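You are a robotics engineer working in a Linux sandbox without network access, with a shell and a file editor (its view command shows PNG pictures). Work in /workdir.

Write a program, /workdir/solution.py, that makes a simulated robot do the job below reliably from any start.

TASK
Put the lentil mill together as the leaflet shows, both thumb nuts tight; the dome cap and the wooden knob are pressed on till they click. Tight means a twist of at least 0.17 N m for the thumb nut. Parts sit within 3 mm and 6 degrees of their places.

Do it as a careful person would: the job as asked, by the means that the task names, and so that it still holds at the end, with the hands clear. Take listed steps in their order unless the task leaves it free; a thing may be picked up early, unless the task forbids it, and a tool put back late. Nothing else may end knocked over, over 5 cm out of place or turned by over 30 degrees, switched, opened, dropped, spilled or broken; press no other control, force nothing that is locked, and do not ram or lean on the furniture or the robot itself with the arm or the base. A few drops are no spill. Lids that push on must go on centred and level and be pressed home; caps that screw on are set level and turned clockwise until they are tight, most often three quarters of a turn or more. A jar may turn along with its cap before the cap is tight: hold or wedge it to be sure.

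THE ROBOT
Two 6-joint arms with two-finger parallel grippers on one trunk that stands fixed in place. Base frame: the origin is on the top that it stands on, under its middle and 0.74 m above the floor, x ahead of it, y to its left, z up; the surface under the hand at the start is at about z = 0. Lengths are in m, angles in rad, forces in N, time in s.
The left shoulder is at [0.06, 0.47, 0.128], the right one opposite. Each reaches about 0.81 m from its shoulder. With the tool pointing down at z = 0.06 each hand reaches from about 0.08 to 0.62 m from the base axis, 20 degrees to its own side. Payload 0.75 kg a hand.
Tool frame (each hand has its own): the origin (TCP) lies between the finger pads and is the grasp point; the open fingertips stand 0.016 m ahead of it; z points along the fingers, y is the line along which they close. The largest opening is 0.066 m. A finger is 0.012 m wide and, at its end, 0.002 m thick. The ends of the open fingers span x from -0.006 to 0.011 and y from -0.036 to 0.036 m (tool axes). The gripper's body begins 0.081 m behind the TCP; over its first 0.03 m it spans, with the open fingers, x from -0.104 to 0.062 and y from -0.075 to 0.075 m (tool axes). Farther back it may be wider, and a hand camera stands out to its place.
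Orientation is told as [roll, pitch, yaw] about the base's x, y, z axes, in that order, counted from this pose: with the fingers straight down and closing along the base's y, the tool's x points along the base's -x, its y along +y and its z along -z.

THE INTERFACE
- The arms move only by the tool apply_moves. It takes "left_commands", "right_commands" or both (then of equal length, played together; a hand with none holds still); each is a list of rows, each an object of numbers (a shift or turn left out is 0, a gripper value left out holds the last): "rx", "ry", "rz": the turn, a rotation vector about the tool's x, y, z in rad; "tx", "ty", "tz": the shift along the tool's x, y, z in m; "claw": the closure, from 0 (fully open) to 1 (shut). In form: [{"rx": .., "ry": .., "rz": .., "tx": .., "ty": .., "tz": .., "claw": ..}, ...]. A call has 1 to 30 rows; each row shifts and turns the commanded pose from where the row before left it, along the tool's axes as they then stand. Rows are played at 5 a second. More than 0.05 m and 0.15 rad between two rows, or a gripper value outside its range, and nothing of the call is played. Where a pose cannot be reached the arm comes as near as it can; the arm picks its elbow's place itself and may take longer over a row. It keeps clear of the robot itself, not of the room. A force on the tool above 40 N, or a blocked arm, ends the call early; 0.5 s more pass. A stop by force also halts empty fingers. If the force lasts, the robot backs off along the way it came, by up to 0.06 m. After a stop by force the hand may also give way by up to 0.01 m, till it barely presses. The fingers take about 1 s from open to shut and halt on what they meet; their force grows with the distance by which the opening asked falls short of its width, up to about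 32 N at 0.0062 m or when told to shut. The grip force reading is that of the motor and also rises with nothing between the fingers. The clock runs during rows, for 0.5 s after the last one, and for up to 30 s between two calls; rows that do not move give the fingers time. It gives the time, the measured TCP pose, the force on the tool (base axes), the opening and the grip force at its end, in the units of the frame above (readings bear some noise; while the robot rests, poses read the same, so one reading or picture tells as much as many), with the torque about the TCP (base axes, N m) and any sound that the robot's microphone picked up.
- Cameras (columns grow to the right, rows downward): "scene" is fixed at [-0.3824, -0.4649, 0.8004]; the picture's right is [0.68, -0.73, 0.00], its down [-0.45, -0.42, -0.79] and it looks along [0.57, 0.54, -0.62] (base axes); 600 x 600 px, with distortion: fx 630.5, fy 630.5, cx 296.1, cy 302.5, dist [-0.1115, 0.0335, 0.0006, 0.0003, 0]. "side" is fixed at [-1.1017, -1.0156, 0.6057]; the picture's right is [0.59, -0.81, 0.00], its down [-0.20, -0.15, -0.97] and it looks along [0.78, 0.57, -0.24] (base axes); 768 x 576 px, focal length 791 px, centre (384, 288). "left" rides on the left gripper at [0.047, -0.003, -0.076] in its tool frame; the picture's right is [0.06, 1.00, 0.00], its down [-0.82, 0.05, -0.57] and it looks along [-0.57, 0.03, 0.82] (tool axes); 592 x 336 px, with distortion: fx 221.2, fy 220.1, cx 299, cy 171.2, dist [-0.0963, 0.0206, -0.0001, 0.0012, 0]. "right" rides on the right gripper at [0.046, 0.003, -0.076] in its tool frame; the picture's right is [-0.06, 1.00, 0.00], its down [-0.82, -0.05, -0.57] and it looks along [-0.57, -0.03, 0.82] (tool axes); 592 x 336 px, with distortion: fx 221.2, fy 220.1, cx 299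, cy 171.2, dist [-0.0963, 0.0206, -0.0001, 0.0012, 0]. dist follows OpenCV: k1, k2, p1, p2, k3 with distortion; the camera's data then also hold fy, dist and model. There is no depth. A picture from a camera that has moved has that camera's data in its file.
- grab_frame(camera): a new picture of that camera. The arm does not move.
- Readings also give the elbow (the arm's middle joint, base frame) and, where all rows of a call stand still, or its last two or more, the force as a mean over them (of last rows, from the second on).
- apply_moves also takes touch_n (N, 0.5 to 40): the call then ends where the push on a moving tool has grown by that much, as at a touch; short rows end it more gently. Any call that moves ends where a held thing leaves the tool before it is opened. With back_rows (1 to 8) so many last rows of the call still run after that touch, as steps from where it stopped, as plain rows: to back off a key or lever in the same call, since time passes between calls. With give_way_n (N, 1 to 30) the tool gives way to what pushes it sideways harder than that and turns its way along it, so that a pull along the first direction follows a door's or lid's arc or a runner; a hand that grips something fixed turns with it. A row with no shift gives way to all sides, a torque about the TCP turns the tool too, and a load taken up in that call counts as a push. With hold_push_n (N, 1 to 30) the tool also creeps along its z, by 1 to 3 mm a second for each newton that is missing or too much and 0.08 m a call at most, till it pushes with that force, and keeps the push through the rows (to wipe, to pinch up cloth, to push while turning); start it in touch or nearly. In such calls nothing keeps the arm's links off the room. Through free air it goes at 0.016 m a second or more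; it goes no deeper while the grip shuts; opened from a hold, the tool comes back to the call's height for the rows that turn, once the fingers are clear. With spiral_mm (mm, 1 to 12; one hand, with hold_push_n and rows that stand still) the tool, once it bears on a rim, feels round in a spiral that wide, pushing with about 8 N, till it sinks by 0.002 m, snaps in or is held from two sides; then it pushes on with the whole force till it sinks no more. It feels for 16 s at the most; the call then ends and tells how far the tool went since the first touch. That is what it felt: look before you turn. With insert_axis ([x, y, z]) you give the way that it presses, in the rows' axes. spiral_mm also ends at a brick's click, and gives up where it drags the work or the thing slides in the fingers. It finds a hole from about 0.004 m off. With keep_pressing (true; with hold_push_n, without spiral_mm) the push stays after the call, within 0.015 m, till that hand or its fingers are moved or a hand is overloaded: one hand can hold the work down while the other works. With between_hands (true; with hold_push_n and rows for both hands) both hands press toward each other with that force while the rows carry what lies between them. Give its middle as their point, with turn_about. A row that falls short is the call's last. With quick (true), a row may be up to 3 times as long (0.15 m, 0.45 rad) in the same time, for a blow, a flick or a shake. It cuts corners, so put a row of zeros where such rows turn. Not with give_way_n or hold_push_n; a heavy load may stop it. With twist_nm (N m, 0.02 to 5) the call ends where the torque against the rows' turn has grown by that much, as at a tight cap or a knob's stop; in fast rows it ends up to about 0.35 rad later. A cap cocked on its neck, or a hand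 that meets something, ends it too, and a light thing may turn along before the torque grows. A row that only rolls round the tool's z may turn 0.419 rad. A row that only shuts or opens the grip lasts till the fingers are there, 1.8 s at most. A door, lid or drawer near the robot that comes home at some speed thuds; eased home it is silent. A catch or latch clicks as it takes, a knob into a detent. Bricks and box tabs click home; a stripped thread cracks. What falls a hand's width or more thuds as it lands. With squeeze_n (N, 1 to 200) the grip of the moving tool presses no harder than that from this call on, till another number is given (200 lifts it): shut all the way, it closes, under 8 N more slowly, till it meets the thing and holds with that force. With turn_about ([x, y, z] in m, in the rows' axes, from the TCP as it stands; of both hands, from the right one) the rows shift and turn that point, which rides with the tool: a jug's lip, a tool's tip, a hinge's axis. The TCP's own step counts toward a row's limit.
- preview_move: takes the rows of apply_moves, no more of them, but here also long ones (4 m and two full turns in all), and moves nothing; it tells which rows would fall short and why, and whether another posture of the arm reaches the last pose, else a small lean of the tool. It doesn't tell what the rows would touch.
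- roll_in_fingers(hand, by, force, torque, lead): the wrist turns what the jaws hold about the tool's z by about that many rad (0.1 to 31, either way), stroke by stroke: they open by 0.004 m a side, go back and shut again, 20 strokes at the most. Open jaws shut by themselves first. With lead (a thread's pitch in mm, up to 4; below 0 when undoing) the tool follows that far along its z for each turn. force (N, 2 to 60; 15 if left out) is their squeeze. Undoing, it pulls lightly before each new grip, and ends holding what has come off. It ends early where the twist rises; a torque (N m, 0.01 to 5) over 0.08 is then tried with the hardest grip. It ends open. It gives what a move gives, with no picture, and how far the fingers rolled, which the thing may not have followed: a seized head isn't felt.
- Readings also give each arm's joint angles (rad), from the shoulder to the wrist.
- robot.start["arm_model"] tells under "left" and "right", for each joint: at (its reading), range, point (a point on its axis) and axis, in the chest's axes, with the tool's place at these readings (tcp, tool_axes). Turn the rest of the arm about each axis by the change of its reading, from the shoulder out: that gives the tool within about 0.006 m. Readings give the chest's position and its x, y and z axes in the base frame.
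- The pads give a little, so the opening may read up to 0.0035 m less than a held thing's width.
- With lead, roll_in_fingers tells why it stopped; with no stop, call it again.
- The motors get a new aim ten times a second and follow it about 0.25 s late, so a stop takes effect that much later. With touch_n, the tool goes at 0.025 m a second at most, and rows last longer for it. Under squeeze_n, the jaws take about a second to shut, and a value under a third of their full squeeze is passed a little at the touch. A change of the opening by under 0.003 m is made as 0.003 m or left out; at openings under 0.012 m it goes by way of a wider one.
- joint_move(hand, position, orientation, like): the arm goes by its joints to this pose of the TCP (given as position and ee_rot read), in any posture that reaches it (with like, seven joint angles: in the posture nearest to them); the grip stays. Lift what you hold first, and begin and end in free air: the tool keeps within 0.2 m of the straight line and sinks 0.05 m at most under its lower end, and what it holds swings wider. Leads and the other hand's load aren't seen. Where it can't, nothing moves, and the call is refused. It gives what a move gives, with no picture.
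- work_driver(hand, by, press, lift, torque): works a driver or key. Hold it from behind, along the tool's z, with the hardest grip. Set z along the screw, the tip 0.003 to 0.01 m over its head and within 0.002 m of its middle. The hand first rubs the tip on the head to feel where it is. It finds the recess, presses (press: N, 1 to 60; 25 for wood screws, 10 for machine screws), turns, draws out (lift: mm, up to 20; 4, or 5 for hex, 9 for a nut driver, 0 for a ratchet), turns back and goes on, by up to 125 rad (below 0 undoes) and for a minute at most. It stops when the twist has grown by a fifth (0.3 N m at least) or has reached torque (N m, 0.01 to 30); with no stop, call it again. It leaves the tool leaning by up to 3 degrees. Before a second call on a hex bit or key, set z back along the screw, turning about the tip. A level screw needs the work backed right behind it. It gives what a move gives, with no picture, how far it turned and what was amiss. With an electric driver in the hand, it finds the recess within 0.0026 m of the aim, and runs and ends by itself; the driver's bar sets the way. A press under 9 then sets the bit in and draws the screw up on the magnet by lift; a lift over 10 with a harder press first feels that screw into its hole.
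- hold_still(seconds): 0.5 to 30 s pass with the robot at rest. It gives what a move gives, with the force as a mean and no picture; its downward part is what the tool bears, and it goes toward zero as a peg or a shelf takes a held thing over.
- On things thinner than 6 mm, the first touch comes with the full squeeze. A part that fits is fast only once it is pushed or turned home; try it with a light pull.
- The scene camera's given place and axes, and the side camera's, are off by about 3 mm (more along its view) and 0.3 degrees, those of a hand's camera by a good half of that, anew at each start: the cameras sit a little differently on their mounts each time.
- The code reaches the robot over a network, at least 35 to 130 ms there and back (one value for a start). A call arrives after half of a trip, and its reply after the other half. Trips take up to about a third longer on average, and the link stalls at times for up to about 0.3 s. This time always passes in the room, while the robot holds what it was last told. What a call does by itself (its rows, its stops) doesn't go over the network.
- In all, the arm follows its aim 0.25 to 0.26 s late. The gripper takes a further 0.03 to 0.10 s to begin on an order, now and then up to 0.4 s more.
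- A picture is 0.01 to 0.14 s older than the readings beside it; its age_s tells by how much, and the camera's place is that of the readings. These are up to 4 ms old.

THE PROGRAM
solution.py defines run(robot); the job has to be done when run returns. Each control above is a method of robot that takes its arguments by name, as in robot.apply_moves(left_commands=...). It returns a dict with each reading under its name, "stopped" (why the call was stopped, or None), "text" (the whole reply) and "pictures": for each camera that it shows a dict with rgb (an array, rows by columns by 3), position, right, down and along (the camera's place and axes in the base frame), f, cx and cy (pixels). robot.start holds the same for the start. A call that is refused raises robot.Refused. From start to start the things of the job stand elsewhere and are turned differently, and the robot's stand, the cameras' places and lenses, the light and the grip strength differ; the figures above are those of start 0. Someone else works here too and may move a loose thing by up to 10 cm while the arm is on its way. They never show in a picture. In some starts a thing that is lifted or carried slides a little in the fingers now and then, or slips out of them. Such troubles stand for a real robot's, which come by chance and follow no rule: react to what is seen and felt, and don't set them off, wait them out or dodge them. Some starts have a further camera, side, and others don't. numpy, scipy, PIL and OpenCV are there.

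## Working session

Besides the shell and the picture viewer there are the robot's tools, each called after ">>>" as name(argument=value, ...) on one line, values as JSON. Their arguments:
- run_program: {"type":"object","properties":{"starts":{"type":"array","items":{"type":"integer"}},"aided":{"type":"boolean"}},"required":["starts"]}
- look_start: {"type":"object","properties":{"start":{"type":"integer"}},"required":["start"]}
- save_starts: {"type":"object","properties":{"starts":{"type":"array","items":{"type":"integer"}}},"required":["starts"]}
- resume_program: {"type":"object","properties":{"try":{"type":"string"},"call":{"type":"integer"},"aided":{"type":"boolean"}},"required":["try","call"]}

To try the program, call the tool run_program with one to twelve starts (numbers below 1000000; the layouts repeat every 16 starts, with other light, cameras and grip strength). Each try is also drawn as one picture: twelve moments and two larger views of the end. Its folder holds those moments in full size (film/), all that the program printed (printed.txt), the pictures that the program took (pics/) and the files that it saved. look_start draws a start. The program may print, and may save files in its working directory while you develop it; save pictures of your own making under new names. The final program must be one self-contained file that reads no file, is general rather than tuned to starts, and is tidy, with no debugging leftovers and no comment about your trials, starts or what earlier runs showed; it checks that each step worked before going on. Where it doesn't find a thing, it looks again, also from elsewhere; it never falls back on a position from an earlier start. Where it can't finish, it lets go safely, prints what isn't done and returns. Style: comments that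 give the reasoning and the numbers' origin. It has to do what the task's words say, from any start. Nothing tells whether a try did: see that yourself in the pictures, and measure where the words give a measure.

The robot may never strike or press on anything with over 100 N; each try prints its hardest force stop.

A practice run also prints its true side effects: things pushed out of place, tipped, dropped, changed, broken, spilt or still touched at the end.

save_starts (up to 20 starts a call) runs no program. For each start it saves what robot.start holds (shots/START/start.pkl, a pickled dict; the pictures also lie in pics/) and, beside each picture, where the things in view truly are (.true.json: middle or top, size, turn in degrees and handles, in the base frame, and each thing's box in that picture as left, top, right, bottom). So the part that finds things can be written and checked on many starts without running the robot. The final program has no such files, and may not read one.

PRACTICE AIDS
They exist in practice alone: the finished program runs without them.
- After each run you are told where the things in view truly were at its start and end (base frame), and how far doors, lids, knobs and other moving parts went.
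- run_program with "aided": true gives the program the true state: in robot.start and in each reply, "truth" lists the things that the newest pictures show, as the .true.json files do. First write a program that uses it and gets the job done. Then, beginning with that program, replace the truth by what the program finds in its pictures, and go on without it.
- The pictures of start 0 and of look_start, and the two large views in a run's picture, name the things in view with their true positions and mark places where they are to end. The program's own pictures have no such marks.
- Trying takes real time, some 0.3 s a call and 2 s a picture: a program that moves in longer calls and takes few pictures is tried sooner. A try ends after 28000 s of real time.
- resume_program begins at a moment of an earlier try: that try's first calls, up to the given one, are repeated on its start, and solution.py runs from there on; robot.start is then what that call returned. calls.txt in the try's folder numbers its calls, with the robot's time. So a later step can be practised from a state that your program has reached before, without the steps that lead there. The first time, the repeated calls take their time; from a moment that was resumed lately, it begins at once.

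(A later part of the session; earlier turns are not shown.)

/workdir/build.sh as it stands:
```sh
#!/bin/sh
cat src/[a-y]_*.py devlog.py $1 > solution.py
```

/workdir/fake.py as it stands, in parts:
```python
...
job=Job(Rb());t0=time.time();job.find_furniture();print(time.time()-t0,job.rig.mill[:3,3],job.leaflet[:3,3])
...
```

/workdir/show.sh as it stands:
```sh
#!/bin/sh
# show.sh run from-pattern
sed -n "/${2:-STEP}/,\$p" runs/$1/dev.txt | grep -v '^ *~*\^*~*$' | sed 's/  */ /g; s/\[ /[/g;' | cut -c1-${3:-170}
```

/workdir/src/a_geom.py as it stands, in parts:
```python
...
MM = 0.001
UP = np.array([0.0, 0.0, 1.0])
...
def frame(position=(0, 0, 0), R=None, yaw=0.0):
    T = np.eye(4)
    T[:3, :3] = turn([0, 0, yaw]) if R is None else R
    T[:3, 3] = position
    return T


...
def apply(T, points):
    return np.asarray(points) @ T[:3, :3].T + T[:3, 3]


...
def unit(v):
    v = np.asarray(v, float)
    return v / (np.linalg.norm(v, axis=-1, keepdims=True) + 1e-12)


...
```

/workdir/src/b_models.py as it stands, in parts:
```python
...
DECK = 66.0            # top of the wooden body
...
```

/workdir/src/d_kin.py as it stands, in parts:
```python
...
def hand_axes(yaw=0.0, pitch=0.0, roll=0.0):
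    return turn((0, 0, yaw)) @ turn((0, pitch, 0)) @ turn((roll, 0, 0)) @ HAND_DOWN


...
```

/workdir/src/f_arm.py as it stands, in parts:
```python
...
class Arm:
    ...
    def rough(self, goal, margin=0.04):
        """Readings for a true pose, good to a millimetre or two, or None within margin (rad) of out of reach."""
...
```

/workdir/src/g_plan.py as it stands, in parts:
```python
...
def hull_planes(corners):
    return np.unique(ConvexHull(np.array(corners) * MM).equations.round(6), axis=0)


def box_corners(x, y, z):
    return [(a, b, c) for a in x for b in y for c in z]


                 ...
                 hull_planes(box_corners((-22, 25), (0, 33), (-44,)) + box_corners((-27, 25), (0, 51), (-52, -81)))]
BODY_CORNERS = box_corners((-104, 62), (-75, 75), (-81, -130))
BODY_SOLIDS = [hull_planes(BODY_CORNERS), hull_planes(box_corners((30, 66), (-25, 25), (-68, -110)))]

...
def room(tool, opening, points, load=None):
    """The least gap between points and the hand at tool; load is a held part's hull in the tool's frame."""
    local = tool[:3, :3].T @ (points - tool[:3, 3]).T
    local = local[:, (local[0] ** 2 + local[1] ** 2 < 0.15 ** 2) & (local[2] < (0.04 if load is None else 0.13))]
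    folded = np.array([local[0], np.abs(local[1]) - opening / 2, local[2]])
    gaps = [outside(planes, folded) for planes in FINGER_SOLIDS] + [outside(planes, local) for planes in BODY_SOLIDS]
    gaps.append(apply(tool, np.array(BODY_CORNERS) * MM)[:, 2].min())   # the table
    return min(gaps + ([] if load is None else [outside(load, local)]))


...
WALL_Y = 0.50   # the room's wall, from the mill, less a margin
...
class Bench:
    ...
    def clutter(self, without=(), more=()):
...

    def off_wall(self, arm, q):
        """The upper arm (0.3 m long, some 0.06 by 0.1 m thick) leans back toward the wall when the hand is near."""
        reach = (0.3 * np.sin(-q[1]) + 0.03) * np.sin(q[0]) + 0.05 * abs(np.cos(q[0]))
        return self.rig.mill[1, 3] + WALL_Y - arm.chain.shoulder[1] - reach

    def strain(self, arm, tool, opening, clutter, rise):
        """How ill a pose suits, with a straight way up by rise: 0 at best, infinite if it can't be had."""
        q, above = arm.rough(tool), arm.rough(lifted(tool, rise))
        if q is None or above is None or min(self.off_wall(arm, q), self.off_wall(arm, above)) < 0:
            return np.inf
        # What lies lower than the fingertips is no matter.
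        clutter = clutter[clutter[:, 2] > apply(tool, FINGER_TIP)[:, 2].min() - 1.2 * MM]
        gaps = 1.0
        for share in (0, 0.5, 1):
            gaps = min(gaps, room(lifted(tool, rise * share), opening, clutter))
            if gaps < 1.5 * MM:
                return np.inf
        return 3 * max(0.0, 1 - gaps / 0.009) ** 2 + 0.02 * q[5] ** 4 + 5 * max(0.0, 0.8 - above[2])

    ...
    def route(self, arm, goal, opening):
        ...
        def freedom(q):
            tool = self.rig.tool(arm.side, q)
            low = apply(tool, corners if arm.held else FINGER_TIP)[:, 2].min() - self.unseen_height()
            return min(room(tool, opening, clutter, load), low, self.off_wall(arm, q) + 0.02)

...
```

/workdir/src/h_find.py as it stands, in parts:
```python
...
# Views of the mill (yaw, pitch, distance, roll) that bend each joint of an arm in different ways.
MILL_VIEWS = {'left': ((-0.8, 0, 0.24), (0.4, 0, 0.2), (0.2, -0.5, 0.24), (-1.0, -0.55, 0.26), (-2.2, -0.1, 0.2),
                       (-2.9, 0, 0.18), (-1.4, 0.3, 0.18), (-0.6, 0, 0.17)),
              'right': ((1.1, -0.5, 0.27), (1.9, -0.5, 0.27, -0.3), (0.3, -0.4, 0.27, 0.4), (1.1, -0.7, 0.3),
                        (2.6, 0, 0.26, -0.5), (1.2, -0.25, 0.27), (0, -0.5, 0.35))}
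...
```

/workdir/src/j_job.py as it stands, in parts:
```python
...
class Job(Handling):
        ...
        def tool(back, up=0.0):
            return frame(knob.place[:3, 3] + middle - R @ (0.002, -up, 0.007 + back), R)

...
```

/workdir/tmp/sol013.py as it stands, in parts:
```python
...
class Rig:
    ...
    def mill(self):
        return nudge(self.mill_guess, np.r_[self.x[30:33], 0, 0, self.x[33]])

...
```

```bash
cd /workdir && export OPENBLAS_NUM_THREADS=1 && python3 - <<'E'
p='src/g_plan.py';s=open(p).read()
old=s[s.index("    def off_wall("):s.index("    def strain(")]
s=s.replace(old,'''    def off_wall(self, arm, q, tool):
        """The upper arm (0.3 m long, some 0.06 by 0.1 m thick) leans back toward the wall when the hand is near."""
        elbow = arm.chain.shoulder[1] + (0.3 * np.sin(-q[1]) + 0.03) * np.sin(q[0]) + 0.05 * abs(np.cos(q[0]))
        return self.rig.mill[1, 3] + WALL_Y - max(elbow, apply(tool, BODY_CORNERS)[:, 1].max() + 0.005)

''')
s=s.replace("""        if q is None or above is None or min(self.off_wall(arm, q), self.off_wall(arm, above)) < 0:""","""        if q is None or above is None or min(self.off_wall(arm, q, tool), self.off_wall(arm, above, tool)) < 0:""")
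s=s.replace("self.off_wall(arm, q) + 0.02","self.off_wall(arm, q, tool) + 0.02")
s=s.replace("BODY_CORNERS = box_corners((-104, 62), (-75, 75), (-81, -130))\nBODY_SOLIDS = [hull_planes(BODY_CORNERS),","BODY_CORNERS = np.array(box_corners((-104, 62), (-75, 75), (-81, -130))) * MM\nBODY_SOLIDS = [hull_planes(BODY_CORNERS / MM),")
s=s.replace("apply(tool, np.array(BODY_CORNERS) * MM)","apply(tool, BODY_CORNERS)")
open(p,'w').write(s)
E
./build.sh e8.py; cat > t6.py <<'E'
import sys;sys.argv=['','2']
exec(open('/workdir/fake.py').read().split('def travel')[0])
a=job.left
for my in(0.07,0.17):
  job.rig.mill_guess[1,3]=my
  for v in MILL_VIEWS['left']+((-0.4,-0.5,0.24),(-0.6,-0.5,0.24),(-1.0,-0.3,0.24),(-1.0,0.2,0.18),(-1.4,0,0.2,0.3),(-1.4,0,0.2,-0.3),(-0.3,0,0.2,0.3),(-0.3,0,0.2,-0.3),(0.5,0,0.2,-0.3)):
    yaw,pitch,d=v[:3];R=hand_axes(yaw,pitch,v[3] if len(v)>3 else 0);tool=frame(job.rig.mill[:3,3]+DECK*MM*UP-R@(unit((-0.27,0,0.96))*d+job.rig.mounts['left'][:3,3]),R);q=a.rough(tool)
    print(v,tool[:3,3].round(3),q is not None and (q.round(2).tolist(),round(job.off_wall(a,q,tool),3)),round(job.strain(a,tool,0.066,job.clutter(),0),2))
E
python3 t6.py
```

```text
3.433708667755127 [0.3 0.1 0. ] [0.5 0.  0. ]
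(-0.8, 0, 0.24) [0.3 0.1 0.2] ([0.96, 0.4, 1.04, -0.0, 1.7, 0.16], np.float64(0.143)) 0.0
(0.4, 0, 0.2) [0.3 0.1 0.2] ([0.97, 0.45, 1.09, -0.0, 1.6, 1.37], np.float64(0.155)) 0.07
(0.2, -0.5, 0.24) [0.2 0.1 0.2] False inf
(-1.0, -0.55, 0.26) [0.3 0.2 0.2] ([0.92, -0.26, 2.04, 0.06, 0.82, -0.11], np.float64(-0.016)) inf
(-2.2, -0.1, 0.2) [0.4 0.1 0.2] ([0.88, 0.43, 1.12, 0.1, 1.56, -1.32], np.float64(0.142)) 0.06
(-2.9, 0, 0.18) [0.3 0.1 0.2] ([0.96, 0.48, 1.1, -0.0, 1.56, -1.94], np.float64(0.161)) 0.28
(-1.4, 0.3, 0.18) [0.3 0.  0.2] False inf
(-0.6, 0, 0.17) [0.3 0.1 0.2] ([0.95, 0.46, 1.16, -0.0, 1.52, 0.35], np.float64(0.156)) 0.0
(-0.4, -0.5, 0.24) [0.3 0.1 0.2] ([1.25, -0.04, 1.81, -0.42, 1.06, 1.0], np.float64(0.046)) 0.02
(-0.6, -0.5, 0.24) [0.3 0.1 0.2] ([1.16, -0.11, 1.9, -0.32, 0.94, 0.69], np.float64(0.022)) 0.0
(-1.0, -0.3, 0.24) [0.3 0.1 0.2] ([0.94, 0.02, 1.64, 0.02, 1.18, -0.07], np.float64(0.052)) 0.0
(-1.0, 0.2, 0.18) [0.4 0.1 0.2] ([0.96, 0.76, 0.64, -0.01, 1.94, -0.04], np.float64(0.215)) 0.79
(-1.4, 0, 0.2, 0.3) [0.3 0.1 0.2] ([1.14, 0.32, 1.34, -0.29, 1.41, -0.23], np.float64(0.137)) 0.0
(-1.4, 0, 0.2, -0.3) [0.4 0.1 0.2] ([0.79, 0.67, 0.77, 0.26, 1.87, -0.56], np.float64(0.175)) 0.15
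(-0.3, 0, 0.2, 0.3) [0.3 0.  0.2] ([1.1, 0.76, 0.6, -0.23, 1.99, 0.73], np.float64(0.234)) 1.0
(-0.3, 0, 0.2, -0.3) [0.3 0.1 0.2] ([0.79, 0.25, 1.45, 0.27, 1.31, 0.44], np.float64(0.096)) 0.0
(0.5, 0, 0.2, -0.3) [0.3 0.1 0.2] ([0.95, 0.12, 1.62, 0.04, 1.1, 1.44], np.float64(0.077)) 0.09
(-0.8, 0, 0.24) [0.3 0.2 0.2] ([0.81, 0.11, 1.46, -0.0, 1.57, 0.01], np.float64(0.167)) 0.0
(0.4, 0, 0.2) [0.3 0.2 0.2] ([0.84, 0.16, 1.52, -0.0, 1.46, 1.24], np.float64(0.18)) 0.05
(0.2, -0.5, 0.24) [0.2 0.2 0.2] ([1.29, -0.02, 1.8, -0.51, 1.35, 1.6], np.float64(0.152)) 0.13
(-1.0, -0.55, 0.26) [0.3 0.3 0.2] ([0.61, -0.51, 2.24, 0.25, 0.91, -0.49], np.float64(0.058)) 0.0
(-2.2, -0.1, 0.2) [0.4 0.2 0.2] ([0.72, 0.17, 1.51, 0.1, 1.45, -1.49], np.float64(0.177)) 0.1
(-2.9, 0, 0.18) [0.3 0.2 0.2] ([0.82, 0.2, 1.53, -0.0, 1.41, -2.08], np.float64(0.188)) 0.38
(-1.4, 0.3, 0.18) [0.3 0.1 0.2] ([0.91, 0.46, 1.18, -0.14, 1.77, -0.5], np.float64(0.251)) 0.0
(-0.6, 0, 0.17) [0.3 0.2 0.2] ([0.81, 0.19, 1.58, -0.0, 1.38, 0.21], np.float64(0.185)) 0.0
(-0.4, -0.5, 0.24) [0.3 0.2 0.2] ([1.12, -0.34, 2.12, -0.38, 1.0, 0.87], np.float64(0.061)) 0.01
(-0.6, -0.5, 0.24) [0.3 0.2 0.2] ([0.98, -0.41, 2.17, -0.23, 0.92, 0.48], np.float64(0.049)) 0.0
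(-1.0, -0.3, 0.24) [0.3 0.2 0.2] ([0.73, -0.22, 1.91, 0.08, 1.17, -0.29], np.float64(0.1)) 0.0
(-1.0, 0.2, 0.18) [0.4 0.2 0.2] ([0.83, 0.38, 1.28, -0.03, 1.68, -0.17], np.float64(0.228)) 0.0
(-1.4, 0, 0.2, 0.3) [0.3 0.2 0.2] ([1.02, 0.02, 1.74, -0.29, 1.27, -0.31], np.float64(0.155)) 0.0
(-1.4, 0, 0.2, -0.3) [0.4 0.2 0.2] ([0.64, 0.37, 1.26, 0.22, 1.72, -0.76], np.float64(0.207)) 0.01
(-0.3, 0, 0.2, 0.3) [0.3 0.1 0.2] ([1.0, 0.34, 1.3, -0.23, 1.69, 0.7], np.float64(0.232)) 0.0
(-0.3, 0, 0.2, -0.3) [0.3 0.2 0.2] ([0.6, 0.04, 1.73, 0.3, 1.29, 0.23], np.float64(0.148)) 0.0
(0.5, 0, 0.2, -0.3) [0.3 0.2 0.2] ([0.77, -0.12, 1.92, 0.1, 1.06, 1.23], np.float64(0.118)) 0.05
```

```bash
cd /workdir && export OPENBLAS_NUM_THREADS=1 && python3 - <<'E'
p='src/h_find.py';s=open(p).read()
old=s[s.index("MILL_VIEWS = {"):s.index("              'right'")]
s=s.replace(old,"""MILL_VIEWS = {'left': ((-0.8, 0, 0.24), (0.4, 0, 0.2), (-0.4, -0.5, 0.24), (-1.0, -0.3, 0.24), (-2.2, -0.1, 0.2),
                       (-2.9, 0, 0.18), (-1.4, 0, 0.2, 0.3), (-0.3, 0, 0.2, -0.3), (-1.0, 0.2, 0.18), (-0.6, 0, 0.17)),
""")
open(p,'w').write(s)
E
./build.sh e8.py; python3 fake.py 8 | tail -3; python3 -m pyflakes solution.py 2>/dev/null | head
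```

```text
 go right [ 360. -451.  270.] 0 1
 go left [260. 600. 150.] -90 1
0.7274677753448486
```

>>> run_program(starts=[16,17,18,19,20,21,22,23,24,25,26,27], aided=true)

```text
start 16: the program ran to its end; ended at 484 s after 272 calls; force stops 0; side effects: ring burr is still touched; picture: runs/020_start16/film.png
truly, at the start (base frame, m): flour drawer middle [0.232, 0.301, 0.019], turned 39.0 degrees; spindle middle [0.405, -0.025, 0.059], turned -88.0 degrees; cone burr middle [0.136, -0.068, 0.01], turned 87.0 degrees; ring burr middle [0.275, -0.045, 0.01], turned 70.0 degrees; hopper middle [0.475, 0.406, 0.018], turned -176.0 degrees; spacer collar middle [0.122, -0.147, 0.005], turned 171.0 degrees; mill crank middle [0.164, 0.097, 0.013], turned 18.0 degrees; thumb nut middle [0.208, 0.186, 0.008], turned -146.0 degrees; thumb nut middle [0.363, 0.484, 0.008], turned 163.0 degrees; dome cap middle [0.396, -0.205, 0.007], turned -145.0 degrees; wooden knob middle [0.357, -0.094, 0.015], turned -97.0 degrees; mung bean box middle [0.308, -0.441, 0.02], turned -88.0 degrees; red pepper tin middle [0.232, -0.441, 0.02], turned -90.0 degrees; wheat box middle [0.382, -0.441, 0.02], turned -92.0 degrees; brown carton left bottom flap middle [0.258, -0.595, 0.011], turned to 0.0 degrees (shut 90.0, open 0.0); brown carton left wall middle [0.35, -0.595, 0.011], turned to 2.0 degrees (shut 90.0, open 0.0)
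truly, at the end (base frame, m): flour drawer middle [0.326, 0.12, 0.027], turned -90.0 degrees; spindle middle [0.345, 0.12, 0.098], turned -93.0 degrees; cone burr middle [0.345, 0.12, 0.076], turned 87.0 degrees; ring burr middle [0.344, 0.12, 0.08], turned 90.0 degrees; hopper middle [0.475, 0.406, 0.018], turned -176.0 degrees; spacer collar middle [0.122, -0.147, 0.005], turned 171.0 degrees; mill crank middle [0.407, 0.288, 0.013], turned -30.0 degrees; thumb nut middle [0.208, 0.186, 0.008], turned -146.0 degrees; thumb nut middle [0.363, 0.484, 0.008], turned 163.0 degrees; dome cap middle [0.396, -0.205, 0.007], turned -145.0 degrees; wooden knob middle [0.357, -0.094, 0.015], turned -97.0 degrees; spindle block middle [0.404, -0.023, 0.009], turned -88.0 degrees; mill leaflet middle [0.593, 0.077, 0.133], turned -96.0 degrees; wheat box middle [0.382, -0.441, 0.02], turned -92.0 degrees; mung bean box middle [0.308, -0.441, 0.02], turned -88.0 degrees; cress seed box middle [0.456, -0.441, 0.02], turned -94.0 degrees
truly, parts that move: brown carton left bottom flap turns from 90 (shut) to 0 (open) degrees: 0 at the start, 0 to 0 on the way, 0 at the end; brown carton left wall turns from 90 (shut) to 0 (open) degrees: 2 at the start, 2 to 2 on the way, 2 at the end
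trouble Trouble('the ring burr does not go on')

start 17: the program ran to its end; ended at 1187 s after 686 calls; force stops 0; side effects: none; picture: runs/020_start17/film.png
truly, at the start (base frame, m): flour drawer middle [0.366, 0.301, 0.019], turned -83.0 degrees; spindle middle [0.416, -0.093, 0.059], turned -100.0 degrees; cone burr middle [0.396, -0.167, 0.01], turned 67.0 degrees; ring burr middle [0.181, -0.051, 0.01], turned -142.0 degrees; hopper middle [0.371, 0.438, 0.018], turned 14.0 degrees; spacer collar middle [0.225, 0.045, 0.005], turned -36.0 degrees; mill crank middle [0.283, -0.086, 0.013], turned 12.0 degrees; thumb nut middle [0.204, 0.242, 0.008], turned 60.0 degrees; thumb nut middle [0.195, 0.146, 0.008], turned -59.0 degrees; dome cap middle [0.143, -0.131, 0.007], turned -61.0 degrees; wooden knob middle [0.263, -0.221, 0.015], turned -156.0 degrees; spindle block middle [0.416, -0.093, 0.009], turned -100.0 degrees; mill leaflet middle [0.587, 0.139, 0.133], turned -91.0 degrees; red tape gun middle [0.364, -0.365, 0.029], turned 0.0 degrees
truly, at the end (base frame, m): flour drawer middle [0.326, 0.07, 0.027], turned -90.0 degrees; spindle middle [0.345, 0.07, 0.098], turned -89.0 degrees; cone burr middle [0.345, 0.07, 0.076], turned 1.0 degrees; ring burr middle [0.345, 0.07, 0.076], turned -90.0 degrees; hopper middle [0.345, 0.069, 0.104], turned 90.0 degrees; spacer collar middle [0.346, 0.069, 0.127], turned 27.0 degrees; mill crank middle [0.347, 0.038, 0.143], turned -89.0 degrees; thumb nut middle [0.345, 0.14, 0.098], turned 37.0 degrees; thumb nut middle [0.345, 0.0, 0.098], turned -68.0 degrees; dome cap middle [0.346, 0.069, 0.151], turned -46.0 degrees; wooden knob middle [0.347, 0.004, 0.155], turned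 -118.0 degrees; wheat box middle [0.382, -0.491, 0.02], turned -92.0 degrees; red tape gun middle [0.364, -0.365, 0.029], turned 0.0 degrees; mung bean box middle [0.308, -0.491, 0.02], turned -88.0 degrees; cress seed box middle [0.456, -0.491, 0.02], turned -94.0 degrees; red pepper tin middle [0.232, -0.491, 0.02], turned -90.0 degrees
truly, parts that move: brown carton left bottom flap turns from 90 (shut) to 0 (open) degrees: 0 at the start, 0 to 0 on the way, 0 at the end; brown carton front bottom flap turns from 90 (shut) to 0 (open) degrees: 0 at the start, 0 to 0 on the way, 0 at the end; brown carton left top flap turns from 90 (shut) to 0 (open) degrees: 0 at the start, 0 to 0 on the way, 0 at the end

start 18: the program ran to its end; ended at 1096 s after 654 calls; force stops 0; side effects: none; picture: runs/020_start18/film.png
truly, at the start (base frame, m): flour drawer middle [0.192, 0.134, 0.019], turned 3.0 degrees; spindle middle [0.377, -0.127, 0.059], turned -111.0 degrees; cone burr middle [0.268, -0.084, 0.01], turned 51.0 degrees; ring burr middle [0.184, 0.007, 0.01], turned -34.0 degrees; hopper middle [0.254, 0.346, 0.018], turned 147.0 degrees; spacer collar middle [0.429, 0.126, 0.005], turned 83.0 degrees; mill crank middle [0.24, -0.241, 0.013], turned 168.0 degrees; thumb nut middle [0.428, 0.193, 0.008], turned -164.0 degrees; thumb nut middle [0.382, 0.242, 0.008], turned -101.0 degrees; dome cap middle [0.271, -0.131, 0.007], turned -1.0 degrees; wooden knob middle [0.395, -0.251, 0.015], turned 77.0 degrees; spindle block middle [0.377, -0.127, 0.009], turned -111.0 degrees; mill leaflet middle [0.591, 0.018, 0.133], turned -98.0 degrees; red tape gun middle [0.364, -0.365, 0.029], turned 0.0 degrees
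truly, at the end (base frame, m): flour drawer middle [0.326, 0.069, 0.027], turned -89.0 degrees; spindle middle [0.346, 0.07, 0.098], turned -92.0 degrees; cone burr middle [0.345, 0.07, 0.076], turned -91.0 degrees; ring burr middle [0.345, 0.07, 0.076], turned 90.0 degrees; hopper middle [0.346, 0.069, 0.104], turned 90.0 degrees; spacer collar middle [0.346, 0.069, 0.127], turned 178.0 degrees; mill crank middle [0.346, 0.037, 0.143], turned -91.0 degrees; thumb nut middle [0.345, 0.0, 0.098], turned 112.0 degrees; thumb nut middle [0.345, 0.14, 0.098], turned -160.0 degrees; dome cap middle [0.347, 0.069, 0.152], turned 14.0 degrees; wooden knob middle [0.345, 0.004, 0.155], turned 105.0 degrees; wheat box middle [0.382, -0.491, 0.02], turned -92.0 degrees; mung bean box middle [0.308, -0.491, 0.02], turned -88.0 degrees; red tape gun middle [0.364, -0.365, 0.029], turned 0.0 degrees; cress seed box middle [0.456, -0.491, 0.02], turned -94.0 degrees; red pepper tin middle [0.232, -0.491, 0.02], turned -90.0 degrees

start 19: the program ran to its end; ended at 1108 s after 605 calls; force stops 0; side effects: none; picture: runs/020_start19/film.png
truly, at the start (base frame, m): flour drawer middle [0.236, 0.251, 0.019], turned -106.0 degrees; spindle middle [0.288, -0.087, 0.059], turned -88.0 degrees; cone burr middle [0.23, 0.015, 0.01], turned 3.0 degrees; ring burr middle [0.33, -0.258, 0.01], turned 80.0 degrees; hopper middle [0.411, 0.326, 0.018], turned 1.0 degrees; spacer collar middle [0.47, -0.198, 0.005], turned -4.0 degrees; mill crank middle [0.185, 0.074, 0.013], turned 95.0 degrees; thumb nut middle [0.45, 0.204, 0.008], turned 112.0 degrees; thumb nut middle [0.462, 0.132, 0.008], turned -93.0 degrees; dome cap middle [0.392, -0.076,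 0.007], turned -164.0 degrees; wooden knob middle [0.239, -0.155, 0.015], turned -104.0 degrees; spindle block middle [0.288, -0.087, 0.009], turned -88.0 degrees; mill leaflet middle [0.61, 0.014, 0.133], turned -90.0 degrees; red tape gun middle [0.364, -0.365, 0.029], turned 0.0 degrees
truly, at the end (base frame, m): flour drawer middle [0.326, 0.071, 0.027], turned -90.0 degrees; spindle middle [0.345, 0.07, 0.098], turned -92.0 degrees; cone burr middle [0.345, 0.07, 0.076], turned 88.0 degrees; ring burr middle [0.345, 0.07, 0.076], turned 90.0 degrees; hopper middle [0.345, 0.069, 0.104], turned 90.0 degrees; spacer collar middle [0.345, 0.07, 0.127], turned 164.0 degrees; mill crank middle [0.264, 0.425, 0.009], turned 109.0 degrees; thumb nut middle [0.345, 0.14, 0.098], turned 39.0 degrees; thumb nut middle [0.345, 0.0, 0.098], turned -171.0 degrees; dome cap middle [0.392, -0.076, 0.007], turned -164.0 degrees; wooden knob middle [0.239, -0.155, 0.015], turned -104.0 degrees; wheat box middle [0.382, -0.491, 0.02], turned -92.0 degrees; mung bean box middle [0.308, -0.491, 0.02], turned -88.0 degrees; red tape gun middle [0.364, -0.365, 0.029], turned 0.0 degrees; cress seed box middle [0.456, -0.491, 0.02], turned -94.0 degrees; red pepper tin middle [0.232, -0.491, 0.02], turned -90.0 degrees
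trouble Trouble('stopped in row 6 (left hand): the held thing left the tool; the commanded pose is now the measured one')

start 20: the program ran to its end; ended at 1020 s after 592 calls; force stops 0; side effects: none; picture: runs/020_start20/film.png
truly, at the start (base frame, m): flour drawer middle [0.212, 0.166, 0.019], turned -168.0 degrees; spindle middle [0.436, -0.083, 0.059], turned -107.0 degrees; cone burr middle [0.136, 0.05, 0.01], turned -53.0 degrees; ring burr middle [0.255, -0.099, 0.01], turned -169.0 degrees; hopper middle [0.238, 0.349, 0.018], turned -34.0 degrees; spacer collar middle [0.375, -0.27, 0.005], turned -171.0 degrees; mill crank middle [0.148, -0.16, 0.013], turned 92.0 degrees; thumb nut middle [0.448, 0.194, 0.008], turned 62.0 degrees; thumb nut middle [0.242, 0.062, 0.008], turned 110.0 degrees; dome cap middle [0.449, 0.135, 0.007], turned 3.0 degrees; wooden knob middle [0.318, -0.072, 0.015], turned -24.0 degrees; spindle block middle [0.436, -0.083, 0.009], turned -107.0 degrees; mill leaflet middle [0.584, 0.121, 0.133], turned -89.0 degrees; red tape gun middle [0.364, -0.365, 0.029], turned 0.0 degrees
truly, at the end (base frame, m): flour drawer middle [0.326, 0.07, 0.027], turned -90.0 degrees; spindle middle [0.345, 0.07, 0.098], turned -90.0 degrees; cone burr middle [0.345, 0.07, 0.076], turned 180.0 degrees; ring burr middle [0.345, 0.07, 0.076], turned -90.0 degrees; hopper middle [0.345, 0.069, 0.104], turned 90.0 degrees; spacer collar middle [0.345, 0.069, 0.127], turned -119.0 degrees; mill crank middle [0.345, 0.038, 0.143], turned -90.0 degrees; thumb nut middle [0.345, 0.14, 0.098], turned -110.0 degrees; thumb nut middle [0.345, 0.0, 0.098], turned 145.0 degrees; dome cap middle [0.449, 0.135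, 0.007], turned 3.0 degrees; wooden knob middle [0.318, -0.072, 0.015], turned -24.0 degrees; spindle block middle [0.435, -0.082, 0.009], turned -107.0 degrees; wheat box middle [0.382, -0.491, 0.02], turned -92.0 degrees; mung bean box middle [0.308, -0.491, 0.02], turned -88.0 degrees; red tape gun middle [0.364, -0.365, 0.029], turned 0.0 degrees; mill leaflet middle [0.584, 0.121, 0.133], turned -89.0 degrees
truly, parts that move: brown carton left wall turns from 90 (shut) to 0 (open) degrees: 2 at the start, 2 to 2 on the way, 2 at the end
trouble Trouble('no grip suits the dome cap')

start 21: the program ran to its end; ended at 1119 s after 644 calls; force stops 0; side effects: none; picture: runs/020_start21/film.png
truly, at the start (base frame, m): flour drawer middle [0.187, 0.189, 0.019], turned -106.0 degrees; spindle middle [0.404, -0.115, 0.059], turned -63.0 degrees; cone burr middle [0.438, 0.117, 0.01], turned 85.0 degrees; ring burr middle [0.097, 0.025, 0.01], turned -84.0 degrees; hopper middle [0.339, 0.375, 0.018], turned -124.0 degrees; spacer collar middle [0.249, -0.02, 0.005], turned 177.0 degrees; mill crank middle [0.293, -0.204, 0.013], turned 92.0 degrees; thumb nut middle [0.288, 0.225, 0.008], turned 163.0 degrees; thumb nut middle [0.195, -0.012, 0.008], turned -151.0 degrees; dome cap middle [0.527, -0.212, 0.007], turned 142.0 degrees; wooden knob middle [0.357, -0.213, 0.015], turned -6.0 degrees; spindle block middle [0.404, -0.115, 0.009], turned -63.0 degrees; red tape gun middle [0.364, -0.365, 0.029], turned 0.0 degrees; mill leaflet middle [0.62, 0.122, 0.133], turned -89.0 degrees; mung bean box middle [0.308, -0.491, 0.02], turned -88.0 degrees
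truly, at the end (base frame, m): flour drawer middle [0.326, 0.071, 0.027], turned -90.0 degrees; spindle middle [0.346, 0.069, 0.098], turned -90.0 degrees; cone burr middle [0.345, 0.069, 0.076], turned 1.0 degrees; ring burr middle [0.346, 0.07, 0.076], turned 90.0 degrees; hopper middle [0.345, 0.069, 0.104], turned -90.0 degrees; spacer collar middle [0.345, 0.069, 0.127], turned -105.0 degrees; mill crank middle [0.346, 0.037, 0.143], turned -90.0 degrees; thumb nut middle [0.345, 0.14, 0.098], turned -159.0 degrees; thumb nut middle [0.345, 0.0, 0.098], turned -113.0 degrees; dome cap middle [0.346, 0.069, 0.151], turned 0.0 degrees; wooden knob middle [0.346, 0.004, 0.155], turned 44.0 degrees; wheat box middle [0.382, -0.491, 0.02], turned -92.0 degrees; red tape gun middle [0.364, -0.365, 0.029], turned 0.0 degrees; mung bean box middle [0.308, -0.491, 0.02], turned -88.0 degrees; cress seed box middle [0.456, -0.491, 0.02], turned -94.0 degrees; red pepper tin middle [0.232, -0.491, 0.02], turned -90.0 degrees
truly, parts that move: brown carton left wall turns from 90 (shut) to 0 (open) degrees: 2 at the start, 2 to 2 on the way, 2 at the end; brown carton left bottom flap turns from 90 (shut) to 0 (open) degrees: 0 at the start, 0 to 0 on the way, 0 at the end

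start 22: the program ran to its end; ended at 1226 s after 712 calls; force stops 0; side effects: none; picture: runs/020_start22/film.png
truly, at the start (base frame, m): flour drawer middle [0.188, 0.213, 0.019], turned 44.0 degrees; spindle middle [0.446, -0.087, 0.059], turned -110.0 degrees; cone burr middle [0.29, -0.204, 0.01], turned 121.0 degrees; ring burr middle [0.213, -0.078, 0.01], turned -31.0 degrees; hopper middle [0.458, 0.378, 0.018], turned -100.0 degrees; spacer collar middle [0.235, -0.195, 0.005], turned 108.0 degrees; mill crank middle [0.435, -0.242, 0.013], turned -90.0 degrees; thumb nut middle [0.191, 0.327, 0.008], turned 25.0 degrees; thumb nut middle [0.205, 0.008, 0.008], turned 106.0 degrees; dome cap middle [0.215, -0.152, 0.007], turned 60.0 degrees; wooden knob middle [0.451, 0.03, 0.015], turned 7.0 degrees; spindle block middle [0.446, -0.087, 0.009], turned -110.0 degrees; mill leaflet middle [0.616, 0.02, 0.133], turned -89.0 degrees; red tape gun middle [0.364, -0.365, 0.029], turned 0.0 degrees
truly, at the end (base frame, m): flour drawer middle [0.326, 0.069, 0.027], turned -90.0 degrees; spindle middle [0.345, 0.069, 0.098], turned -88.0 degrees; cone burr middle [0.345, 0.069, 0.076], turned 91.0 degrees; ring burr middle [0.345, 0.07, 0.076], turned -90.0 degrees; hopper middle [0.345, 0.069, 0.104], turned -90.0 degrees; spacer collar middle [0.346, 0.069, 0.128], turned -59.0 degrees; mill crank middle [0.346, 0.036, 0.143], turned -89.0 degrees; thumb nut middle [0.345, 0.14, 0.098], turned -7.0 degrees; thumb nut middle [0.345, 0.0, 0.098], turned 95.0 degrees; dome cap middle [0.345, 0.068, 0.152], turned -115.0 degrees; wooden knob middle [0.346, 0.003, 0.154], turned 62.0 degrees; wheat box middle [0.382, -0.491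, 0.02], turned -92.0 degrees; mung bean box middle [0.308, -0.491, 0.02], turned -88.0 degrees; red tape gun middle [0.364, -0.365, 0.029], turned 0.0 degrees; cress seed box middle [0.456, -0.491, 0.02], turned -94.0 degrees; red pepper tin middle [0.232, -0.491, 0.02], turned -90.0 degrees

start 23: the program ran to its end; ended at 331 s after 204 calls; force stops 0; side effects: none; picture: runs/020_start23/film.png
truly, at the start (base frame, m): flour drawer middle [0.208, 0.161, 0.019], turned -161.0 degrees; spindle middle [0.389, -0.097, 0.059], turned -123.0 degrees; cone burr middle [0.439, 0.088, 0.01], turned -171.0 degrees; ring burr middle [0.205, 0.034, 0.01], turned -83.0 degrees; hopper middle [0.342, 0.331, 0.018], turned -4.0 degrees; spacer collar middle [0.264, -0.253, 0.005], turned -138.0 degrees; mill crank middle [0.382, -0.239, 0.013], turned -29.0 degrees; thumb nut middle [0.324, 0.438, 0.008], turned -154.0 degrees; thumb nut middle [0.396, 0.225, 0.008], turned -39.0 degrees; dome cap middle [0.295, -0.113, 0.007], turned -172.0 degrees; wooden knob middle [0.052, -0.12, 0.015], turned -25.0 degrees; spindle block middle [0.389, -0.097, 0.009], turned -123.0 degrees; mill leaflet middle [0.604, 0.087, 0.133], turned -84.0 degrees; red tape gun middle [0.364, -0.365, 0.029], turned 0.0 degrees
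truly, at the end (base frame, m): flour drawer middle [0.326, 0.07, 0.027], turned -89.0 degrees; spindle middle [0.345, 0.07, 0.098], turned -180.0 degrees; cone burr middle [0.434, 0.103, 0.01], turned -168.0 degrees; ring burr middle [0.199, -0.06, 0.01], turned -91.0 degrees; hopper middle [0.342, 0.331, 0.018], turned -4.0 degrees; spacer collar middle [0.264, -0.253, 0.005], turned -138.0 degrees; mill crank middle [0.382, -0.239, 0.013], turned -29.0 degrees; thumb nut middle [0.324, 0.438, 0.008], turned -154.0 degrees; thumb nut middle [0.396, 0.225, 0.008], turned -39.0 degrees; dome cap middle [0.295, -0.113, 0.007], turned -172.0 degrees; wooden knob middle [0.052, -0.12, 0.015], turned -25.0 degrees; mill leaflet middle [0.604, 0.087, 0.133], turned -84.0 degrees; spindle block middle [0.388, -0.095, 0.009], turned -123.0 degrees; wheat box middle [0.382, -0.491, 0.02], turned -92.0 degrees; mung bean box middle [0.308, -0.491, 0.02], turned -88.0 degrees; red tape gun middle [0.364, -0.365, 0.029], turned 0.0 degrees
trouble Trouble('stopped in row 6 (left hand): the held thing left the tool; the commanded pose is now the measured one')

start 24: the program ran to its end; ended at 226 s after 155 calls; force stops 0; side effects: flour drawer is still touched; picture: runs/020_start24/film.png
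truly, at the start (base frame, m): flour drawer middle [0.158, 0.227, 0.019], turned -49.0 degrees; spindle middle [0.307, -0.009, 0.059], turned -108.0 degrees; cone burr middle [0.454, 0.055, 0.01], turned -156.0 degrees; ring burr middle [0.449, 0.17, 0.01], turned 155.0 degrees; hopper middle [0.231, 0.397, 0.018], turned -133.0 degrees; spacer collar middle [0.412, -0.138, 0.005], turned -126.0 degrees; mill crank middle [0.207, -0.014, 0.013], turned -5.0 degrees; thumb nut middle [0.37, 0.372, 0.008], turned -115.0 degrees; thumb nut middle [0.478, 0.26, 0.008], turned -65.0 degrees; dome cap middle [0.206, -0.118, 0.007], turned -128.0 degrees; wooden knob middle [0.181, 0.122, 0.015], turned -169.0 degrees; mung bean box middle [0.308, -0.391, 0.02], turned -88.0 degrees; red pepper tin middle [0.232, -0.391, 0.02], turned -90.0 degrees; brown carton left bottom flap middle [0.258, -0.545, 0.011], turned to 0.0 degrees (shut 90.0, open 0.0); wheat box middle [0.382, -0.391, 0.02], turned -92.0 degrees; brown carton left wall middle [0.35, -0.545, 0.011], turned to 2.0 degrees (shut 90.0, open 0.0)
truly, at the end (base frame, m): flour drawer middle [0.239, 0.169, 0.026], turned -90.0 degrees; spindle middle [0.307, -0.009, 0.059], turned -108.0 degrees; cone burr middle [0.454, 0.055, 0.01], turned -156.0 degrees; ring burr middle [0.449, 0.17, 0.01], turned 155.0 degrees; hopper middle [0.231, 0.397, 0.018], turned -133.0 degrees; spacer collar middle [0.412, -0.138, 0.005], turned -126.0 degrees; mill crank middle [0.207, -0.014, 0.013], turned -5.0 degrees; thumb nut middle [0.37, 0.372, 0.008], turned -115.0 degrees; thumb nut middle [0.478, 0.26, 0.008], turned -65.0 degrees; dome cap middle [0.206, -0.118, 0.007], turned -128.0 degrees; wooden knob middle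 [0.223, 0.059, 0.015], turned 151.0 degrees; spindle block middle [0.307, -0.009, 0.009], turned -108.0 degrees; wheat box middle [0.382, -0.391, 0.02], turned -92.0 degrees; mung bean box middle [0.308, -0.391, 0.02], turned -88.0 degrees; cress seed box middle [0.456, -0.391, 0.02], turned -94.0 degrees; brown carton left wall middle [0.35, -0.545, 0.011], turned to 2.0 degrees (shut 90.0, open 0.0)
truly, parts that move: brown carton left bottom flap turns from 90 (shut) to 0 (open) degrees: 0 at the start, 0 to 0 on the way, 0 at the end; brown carton left wall turns from 90 (shut) to 0 (open) degrees: 2 at the start, 2 to 2 on the way, 2 at the end; brown carton left top flap turns from 90 (shut) to 0 (open) degrees: 0 at the start, 0 to 0 on the way, 0 at the end
trouble Trouble('the drawer does not go in')

start 25: the program ran to its end; ended at 466 s after 277 calls; force stops 0; side effects: none; picture: runs/020_start25/film.png
truly, at the start (base frame, m): flour drawer middle [0.202, 0.224, 0.019], turned 104.0 degrees; spindle middle [0.404, -0.074, 0.059], turned -89.0 degrees; cone burr middle [0.23, 0.103, 0.01], turned 110.0 degrees; ring burr middle [0.304, -0.121, 0.01], turned 14.0 degrees; hopper middle [0.302, 0.425, 0.018], turned 176.0 degrees; spacer collar middle [0.401, -0.219, 0.005], turned -65.0 degrees; mill crank middle [0.403, -0.141, 0.013], turned -23.0 degrees; thumb nut middle [0.379, 0.242, 0.008], turned 34.0 degrees; thumb nut middle [0.207, 0.021, 0.008], turned 124.0 degrees; dome cap middle [0.233, -0.243, 0.007], turned 128.0 degrees; wooden knob middle [0.221, -0.062, 0.015], turned 76.0 degrees; mung bean box middle [0.308, -0.491, 0.02], turned -88.0 degrees; red pepper tin middle [0.232, -0.491, 0.02],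 turned -90.0 degrees; wheat box middle [0.382, -0.491, 0.02], turned -92.0 degrees; red tape gun middle [0.364, -0.365, 0.029], turned 0.0 degrees; cress seed box middle [0.456, -0.491, 0.02], turned -94.0 degrees
truly, at the end (base frame, m): flour drawer middle [0.325, 0.07, 0.027], turned -91.0 degrees; spindle middle [0.345, 0.07, 0.098], turned -91.0 degrees; cone burr middle [0.345, 0.07, 0.076], turned 89.0 degrees; ring burr middle [0.346, 0.07, 0.076], turned 90.0 degrees; hopper middle [0.345, 0.07, 0.104], turned -90.0 degrees; spacer collar middle [0.401, -0.219, 0.005], turned -65.0 degrees; mill crank middle [0.403, -0.141, 0.013], turned -23.0 degrees; thumb nut middle [0.392, 0.228, 0.008], turned 130.0 degrees; thumb nut middle [0.216, 0.001, 0.008], turned 115.0 degrees; dome cap middle [0.233, -0.243, 0.007], turned 128.0 degrees; wooden knob middle [0.221, -0.062, 0.015], turned 76.0 degrees; wheat box middle [0.382, -0.491, 0.02], turned -92.0 degrees; mung bean box middle [0.308, -0.491, 0.02], turned -88.0 degrees; red tape gun middle [0.364, -0.365, 0.029], turned 0.0 degrees; cress seed box middle [0.456, -0.491, 0.02], turned -94.0 degrees; spindle block middle [0.403, -0.071, 0.009], turned -89.0 degrees
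trouble Trouble('the fingers did not close on the thumb nut')

start 26: the program ran to its end; ended at 1204 s after 683 calls; force stops 0; side effects: none; picture: runs/020_start26/film.png
truly, at the start (base frame, m): flour drawer middle [0.168, 0.179, 0.019], turned -7.0 degrees; spindle middle [0.386, -0.072, 0.059], turned -89.0 degrees; cone burr middle [0.389, -0.145, 0.01], turned -136.0 degrees; ring burr middle [0.132, -0.056, 0.01], turned 162.0 degrees; hopper middle [0.327, 0.391, 0.018], turned -39.0 degrees; spacer collar middle [0.376, 0.25, 0.005], turned -157.0 degrees; mill crank middle [0.189, -0.161, 0.013], turned 137.0 degrees; thumb nut middle [0.272, -0.114, 0.008], turned -144.0 degrees; thumb nut middle [0.261, 0.036, 0.008], turned 21.0 degrees; dome cap middle [0.219, 0.045, 0.007], turned 161.0 degrees; wooden knob middle [0.27, -0.025, 0.015], turned 165.0 degrees; spindle block middle [0.386, -0.072, 0.009], turned -89.0 degrees; mill leaflet middle [0.616, 0.153, 0.133], turned -90.0 degrees; red tape gun middle [0.364, -0.365, 0.029], turned 0.0 degrees
truly, at the end (base frame, m): flour drawer middle [0.326, 0.069, 0.027], turned -90.0 degrees; spindle middle [0.344, 0.07, 0.098], turned -90.0 degrees; cone burr middle [0.345, 0.07, 0.076], turned -90.0 degrees; ring burr middle [0.346, 0.07, 0.076], turned 90.0 degrees; hopper middle [0.344, 0.07, 0.104], turned -90.0 degrees; spacer collar middle [0.345, 0.07, 0.127], turned 177.0 degrees; mill crank middle [0.344, 0.039, 0.143], turned -90.0 degrees; thumb nut middle [0.345, 0.0, 0.098], turned -127.0 degrees; thumb nut middle [0.345, 0.14, 0.098], turned -34.0 degrees; dome cap middle [0.344, 0.07, 0.151], turned 165.0 degrees; wooden knob middle [0.344, 0.005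, 0.155], turned 13.0 degrees; wheat box middle [0.382, -0.491, 0.02], turned -92.0 degrees; red tape gun middle [0.364, -0.365, 0.029], turned 0.0 degrees; mung bean box middle [0.308, -0.491, 0.02], turned -88.0 degrees; cress seed box middle [0.456, -0.491, 0.02], turned -94.0 degrees; brown carton left wall middle [0.35, -0.645, 0.011], turned to 2.0 degrees (shut 90.0, open 0.0)
truly, parts that move: brown carton left wall turns from 90 (shut) to 0 (open) degrees: 2 at the start, 2 to 2 on the way, 2 at the end

start 27: the program ran to its end; ended at 988 s after 509 calls; force stops 0; side effects: none; picture: runs/020_start27/film.png
truly, at the start (base frame, m): flour drawer middle [0.411, 0.22, 0.019], turned -30.0 degrees; spindle middle [0.349, -0.132, 0.059], turned -79.0 degrees; cone burr middle [0.199, -0.013, 0.01], turned -105.0 degrees; ring burr middle [0.167, -0.123, 0.01], turned 51.0 degrees; hopper middle [0.401, 0.391, 0.018], turned 121.0 degrees; spacer collar middle [0.251, 0.03, 0.005], turned 78.0 degrees; mill crank middle [0.276, -0.261, 0.013], turned 7.0 degrees; thumb nut middle [0.269, -0.086, 0.008], turned -122.0 degrees; thumb nut middle [0.227, 0.151, 0.008], turned 166.0 degrees; dome cap middle [0.396, -0.242, 0.007], turned 4.0 degrees; wooden knob middle [0.419, -0.172, 0.015], turned 151.0 degrees; spindle block middle [0.349, -0.132, 0.009], turned -79.0 degrees; mill leaflet middle [0.585, 0.06, 0.133], turned -92.0 degrees; red tape gun middle [0.364, -0.365, 0.029], turned 0.0 degrees
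truly, at the end (base frame, m): flour drawer middle [0.326, 0.069, 0.027], turned -89.0 degrees; spindle middle [0.345, 0.07, 0.098], turned -93.0 degrees; cone burr middle [0.345, 0.07, 0.076], turned -3.0 degrees; ring burr middle [0.346, 0.07, 0.076], turned 90.0 degrees; hopper middle [0.344, 0.071, 0.104], turned 90.0 degrees; spacer collar middle [0.344, 0.071, 0.127], turned 174.0 degrees; mill crank middle [0.276, -0.261, 0.013], turned 7.0 degrees; thumb nut middle [0.345, 0.0, 0.098], turned -99.0 degrees; thumb nut middle [0.345, 0.14, 0.098], turned -130.0 degrees; dome cap middle [0.396, -0.242, 0.007], turned 4.0 degrees; wooden knob middle [0.419, -0.172, 0.015], turned 151.0 degrees; mill leaflet middle [0.585, 0.06, 0.133], turned -92.0 degrees; wheat box middle [0.382, -0.491, 0.02], turned -92.0 degrees; mung bean box middle [0.308, -0.491, 0.02], turned -88.0 degrees; red tape gun middle [0.364, -0.365, 0.029], turned 0.0 degrees; spindle block middle [0.349, -0.131, 0.009], turned -79.0 degrees
truly, parts that move: brown carton left wall turns from 90 (shut) to 0 (open) degrees: 2 at the start, 2 to 2 on the way, 2 at the end; brown carton left bottom flap turns from 90 (shut) to 0 (open) degrees: 0 at the start, 0 to 0 on the way, 0 at the end
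trouble Trouble('no grip suits the mill crank')
```

```bash
cd /workdir; echo == 16; ./show.sh 020_start16 "STEP ring" 170 | sed '/TROUBLE/,$d'; echo == 19;  ./show.sh 020_start19 "STEP mill cr" 170 | sed '/TROUBLE/,$d'; grep -A14 TROUBLE runs/020_start19/dev.txt | grep -E "line" | cut -d, -f3 | tr '\n' ' '; echo == 23;  ./show.sh 020_start23 "STEP cone" 170 | sed '/TROUBLE/,$d'; grep -A14 TROUBLE runs/020_start23/dev.txt | grep -E "line" | cut -d, -f3| tr '\n' ' '; echo == 24;  ./show.sh 020_start24 "STEP flour" 170 | sed '/TROUBLE/,$d'; echo == 25;  ./show.sh 020_start25 "STEP thumb" 170 | sed '/TROUBLE/,$d'
```

```text
== 16
STEP ring burr [275. -45.] 394.4
 plan 0.0 [array([0., -65.]), array([0. , -45.1])]
 #63 loose 0.61 336 [272.9 -48.3 -0.5] 160 T[275, -45, 10] 70 0
 #64 loose 0.61 336 [272.9 -48. -0.3] 160 T[275, -45, 10] 70 0
 arrive [1.2 -0.2 0.9] [1. -0.3 -2.5]
 opening 46.9 47.8 33.1
 #65 held 0.52 283 [272.7 -48.1 -0.6] 160 [0.1 -0.2 0.3 -1.6 -1.1 1. ] T[275, -46, 10] 70 0
 #66 held 0.6 282 [343.6 114.7 156.6] 179 [-0.1 -0.1 0.2 -0.1 -4.2 2. ] T[346, 118, 166] 89 1
 #66 aim 0.71 431 [0. -0.1 0. 0.5 -0.1 -0.3] 
 #67 held 0.49 247 [342.5 117.6 74.9] 180 [0.1 0. -0.3 -0.3 1.1 1.3] T[344, 121, 85] 90 1
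 #67 aim 0.64 323 [0.3 0.5 0.1 1.1 -0.5 0.7] 
 settle 0 [0.8 -1.4 2.1]
 settle 1 [1.3 -1.2 1. ]
 settle 2 [0.2 0.5 0.7]
 over [-0. -0.7 10.3 -7.7 -1.3 1.4]
 dipped [0.5 -0.8 5.8 -1.2 2. 1.4] [-4.8 5.1 3.2] 
 gate 0.0 [-0.1 -0.8 2. -1.9 2.6 0.8] [-0.5 -1.1 11.1] 
 felt since the first touch: [-0.002, 0.0006, 0.0003]
 wiggle 0 [-1.2 -1. 2.1 -40.1 -42.2 1.3] [12.6 -8.6 5.9]
 felt since the first touch: [-0.0005, 0.002, -0.0023]
 wiggle 1 [-3.5 2.7 4.1 -13.3 29. 83.9] [-13.2 4.3 7.3]
 felt since the first touch: [-0.0078, 0.0023, -0.0058]
 wiggle 2 [-3.2 1.8 2.3 -35.9 -59.3 -47.7] [5. -5.5 6.2]
 #68 held 0.11 188 [341.3 119.1 67.7] 177 [-0.4 0.3 0.7 0. 3.7 10.8] T[344, 120, 80] 90 5
 #68 aim 0.58 327 [0.1 0.4 0.2 0.9 -0.3 0.1] 
== 19
STEP mill crank [300.5 420.2] 1094.3
 plan 1.16 [array([0. , -29.9]), array([0. , 90.4])]
 #99 loose 0.68 215 [299.2 420.7 -0.2] 150 T[272, 436, 13] 149 0
 arrive [1. 0.2 2. ] [-2.5 -8. -1. ]
 arrive [-0.4 -0.5 1.1] [2.2 1.3 4.9]
 opening 10.9 11.0 30.2
 #100 held 0.68 129 [299.6 421.6 -0. ] 149 [0.1 0.1 -0.1 -1.2 1.7 4.7] T[272, 437, 13] 149 0
 !! stopped in row 6 (left hand): the held thing left the tool; the commanded pose is now the measured one
 in run  in step  in take  in glide  in play == 23
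STEP cone burr [439. 88.] 315.2
 shift left 2.393 [200. 80.]
 #50 loose 0.67 157 [441.3 86. 1.1] -81 T[439, 88, 10] -171 0
 #51 loose 0.71 155 [441.5 86.2 1. ] -81 T[439, 88, 10] -171 0
 arrive [0.1 -0.8 1.2] [-2.8 0.3 -0.1]
 opening 27.9 28.3 33.2
 #52 held 0.63 116 [440.1 88.2 1.1] -171 [1. 0.3 -0.1 1. 0.2 -4.4] T[438, 90, 10] -171 1
 !! stopped in row 6 (left hand): the held thing left the tool; the commanded pose is now the measured one
 in run  in step  in shift  in take  in glide == 24
STEP flour drawer [133.8 206. ] 178.1
 plan 1.136 [array([0., -139.]), array([0. , -179.6])]
 #34 loose 0.58 232 [127.5 205.1 1.7] 41 T[158, 227, 19] -49 0
 #35 loose 0.58 227 [127.4 205.2 1.9] 41 T[158, 227, 19] -49 0
 arrive [0.3 -0.8 1.5] [-2.2 -4.4 -5.4]
 opening 54.9 56.2 32.6
 #36 held 0.46 161 [126.6 205.7 2. ] 41 [-0.3 -1. -0.2 -1. -1.7 -1.1] T[157, 228, 19] -49 0
 #37 held 0.51 159 [192.4 173.1 29.2] 0 [0.5 -0.2 0. -1.2 -0.8 4.1] T[230, 171, 44] -90 3
 #37 aim 0.0 0 [0. -0. -0. -0. -0. 0.] 
 #38 held 0.49 159 [198.6 172.7 14.4] 0 [0. -0. -0. -0. -0.4 0.2] T[236, 171, 30] -90 3
 #38 aim 0.0 0 [0. -0. -0. 0. -0. -0.] 
 settle 0 [0.9 -1.6 2.1]
 settle 1 [-0.3 -0.5 -0.1]
 on ledge [-91.9 -0.8 3.5 -2.4 42.1 -4.9] [-0.9 0.9 6.6] dr[237,170,27]-90/1
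 fed [-86.9 0.4 0.5] [0. 0. 1.2] [-11.7 10.3 3.9]
 jam dr[243,170,26]-91/2
 fed [-88.6 0.2 -0.1] [0. 1.6 1.6] [-11.4 8.3 1.4]
 jam dr[238,170,25]-90/3
 fed [-88.6 -1.8 0.5] [0. -1.1 2.3] [-10. 9.2 2.4]
 fed [-88.7 -1.8 0.9] [0. -1.1 2.7] [-10.9 6.1 1.2]
 jam dr[238,168,27]-90/3
 fed [-88.6 1.5 2.5] [0. 3.9 2.9] [-9.3 6. 1.2]
 fed [-88.7 1.7 1.7] [0. 5. 2.2] [-11. 3.9 2.6]
 jam dr[238,171,28]-90/4
 fed [-88.3 -0.9 0.5] [0. -0.5 1.9] [-9.1 6.7 1.6]
 fed [-88.1 -1.4 -0.2] [0. -1.9 2.3] [-12.9 10.5 1.2]
 jam dr[239,168,26]-90/4
 fed [-88.3 -0.4 2.4] [0. 0.2 3.1] [-9.1 6.9 0.3]
 fed [-87.7 -1. 0.1] [0. 0.5 2.4] [-12.4 8.1 0. ]
== 25
STEP thumb nut [379. 242.] 453.2
 plan 0.0 [array([0., -41.]), array([0. , -60.3])]
 #67 loose 0.63 143 [381. 243.1 1.5] 34 T[379, 242, 8] 34 0
 #68 loose 0.63 143 [381.1 243. 1.6] 34 T[379, 242, 8] 34 0
 arrive [1.5 -1.1 1.5] [-0.3 -1.2 3.1]
 opening 0.0 23.7 17.9
```

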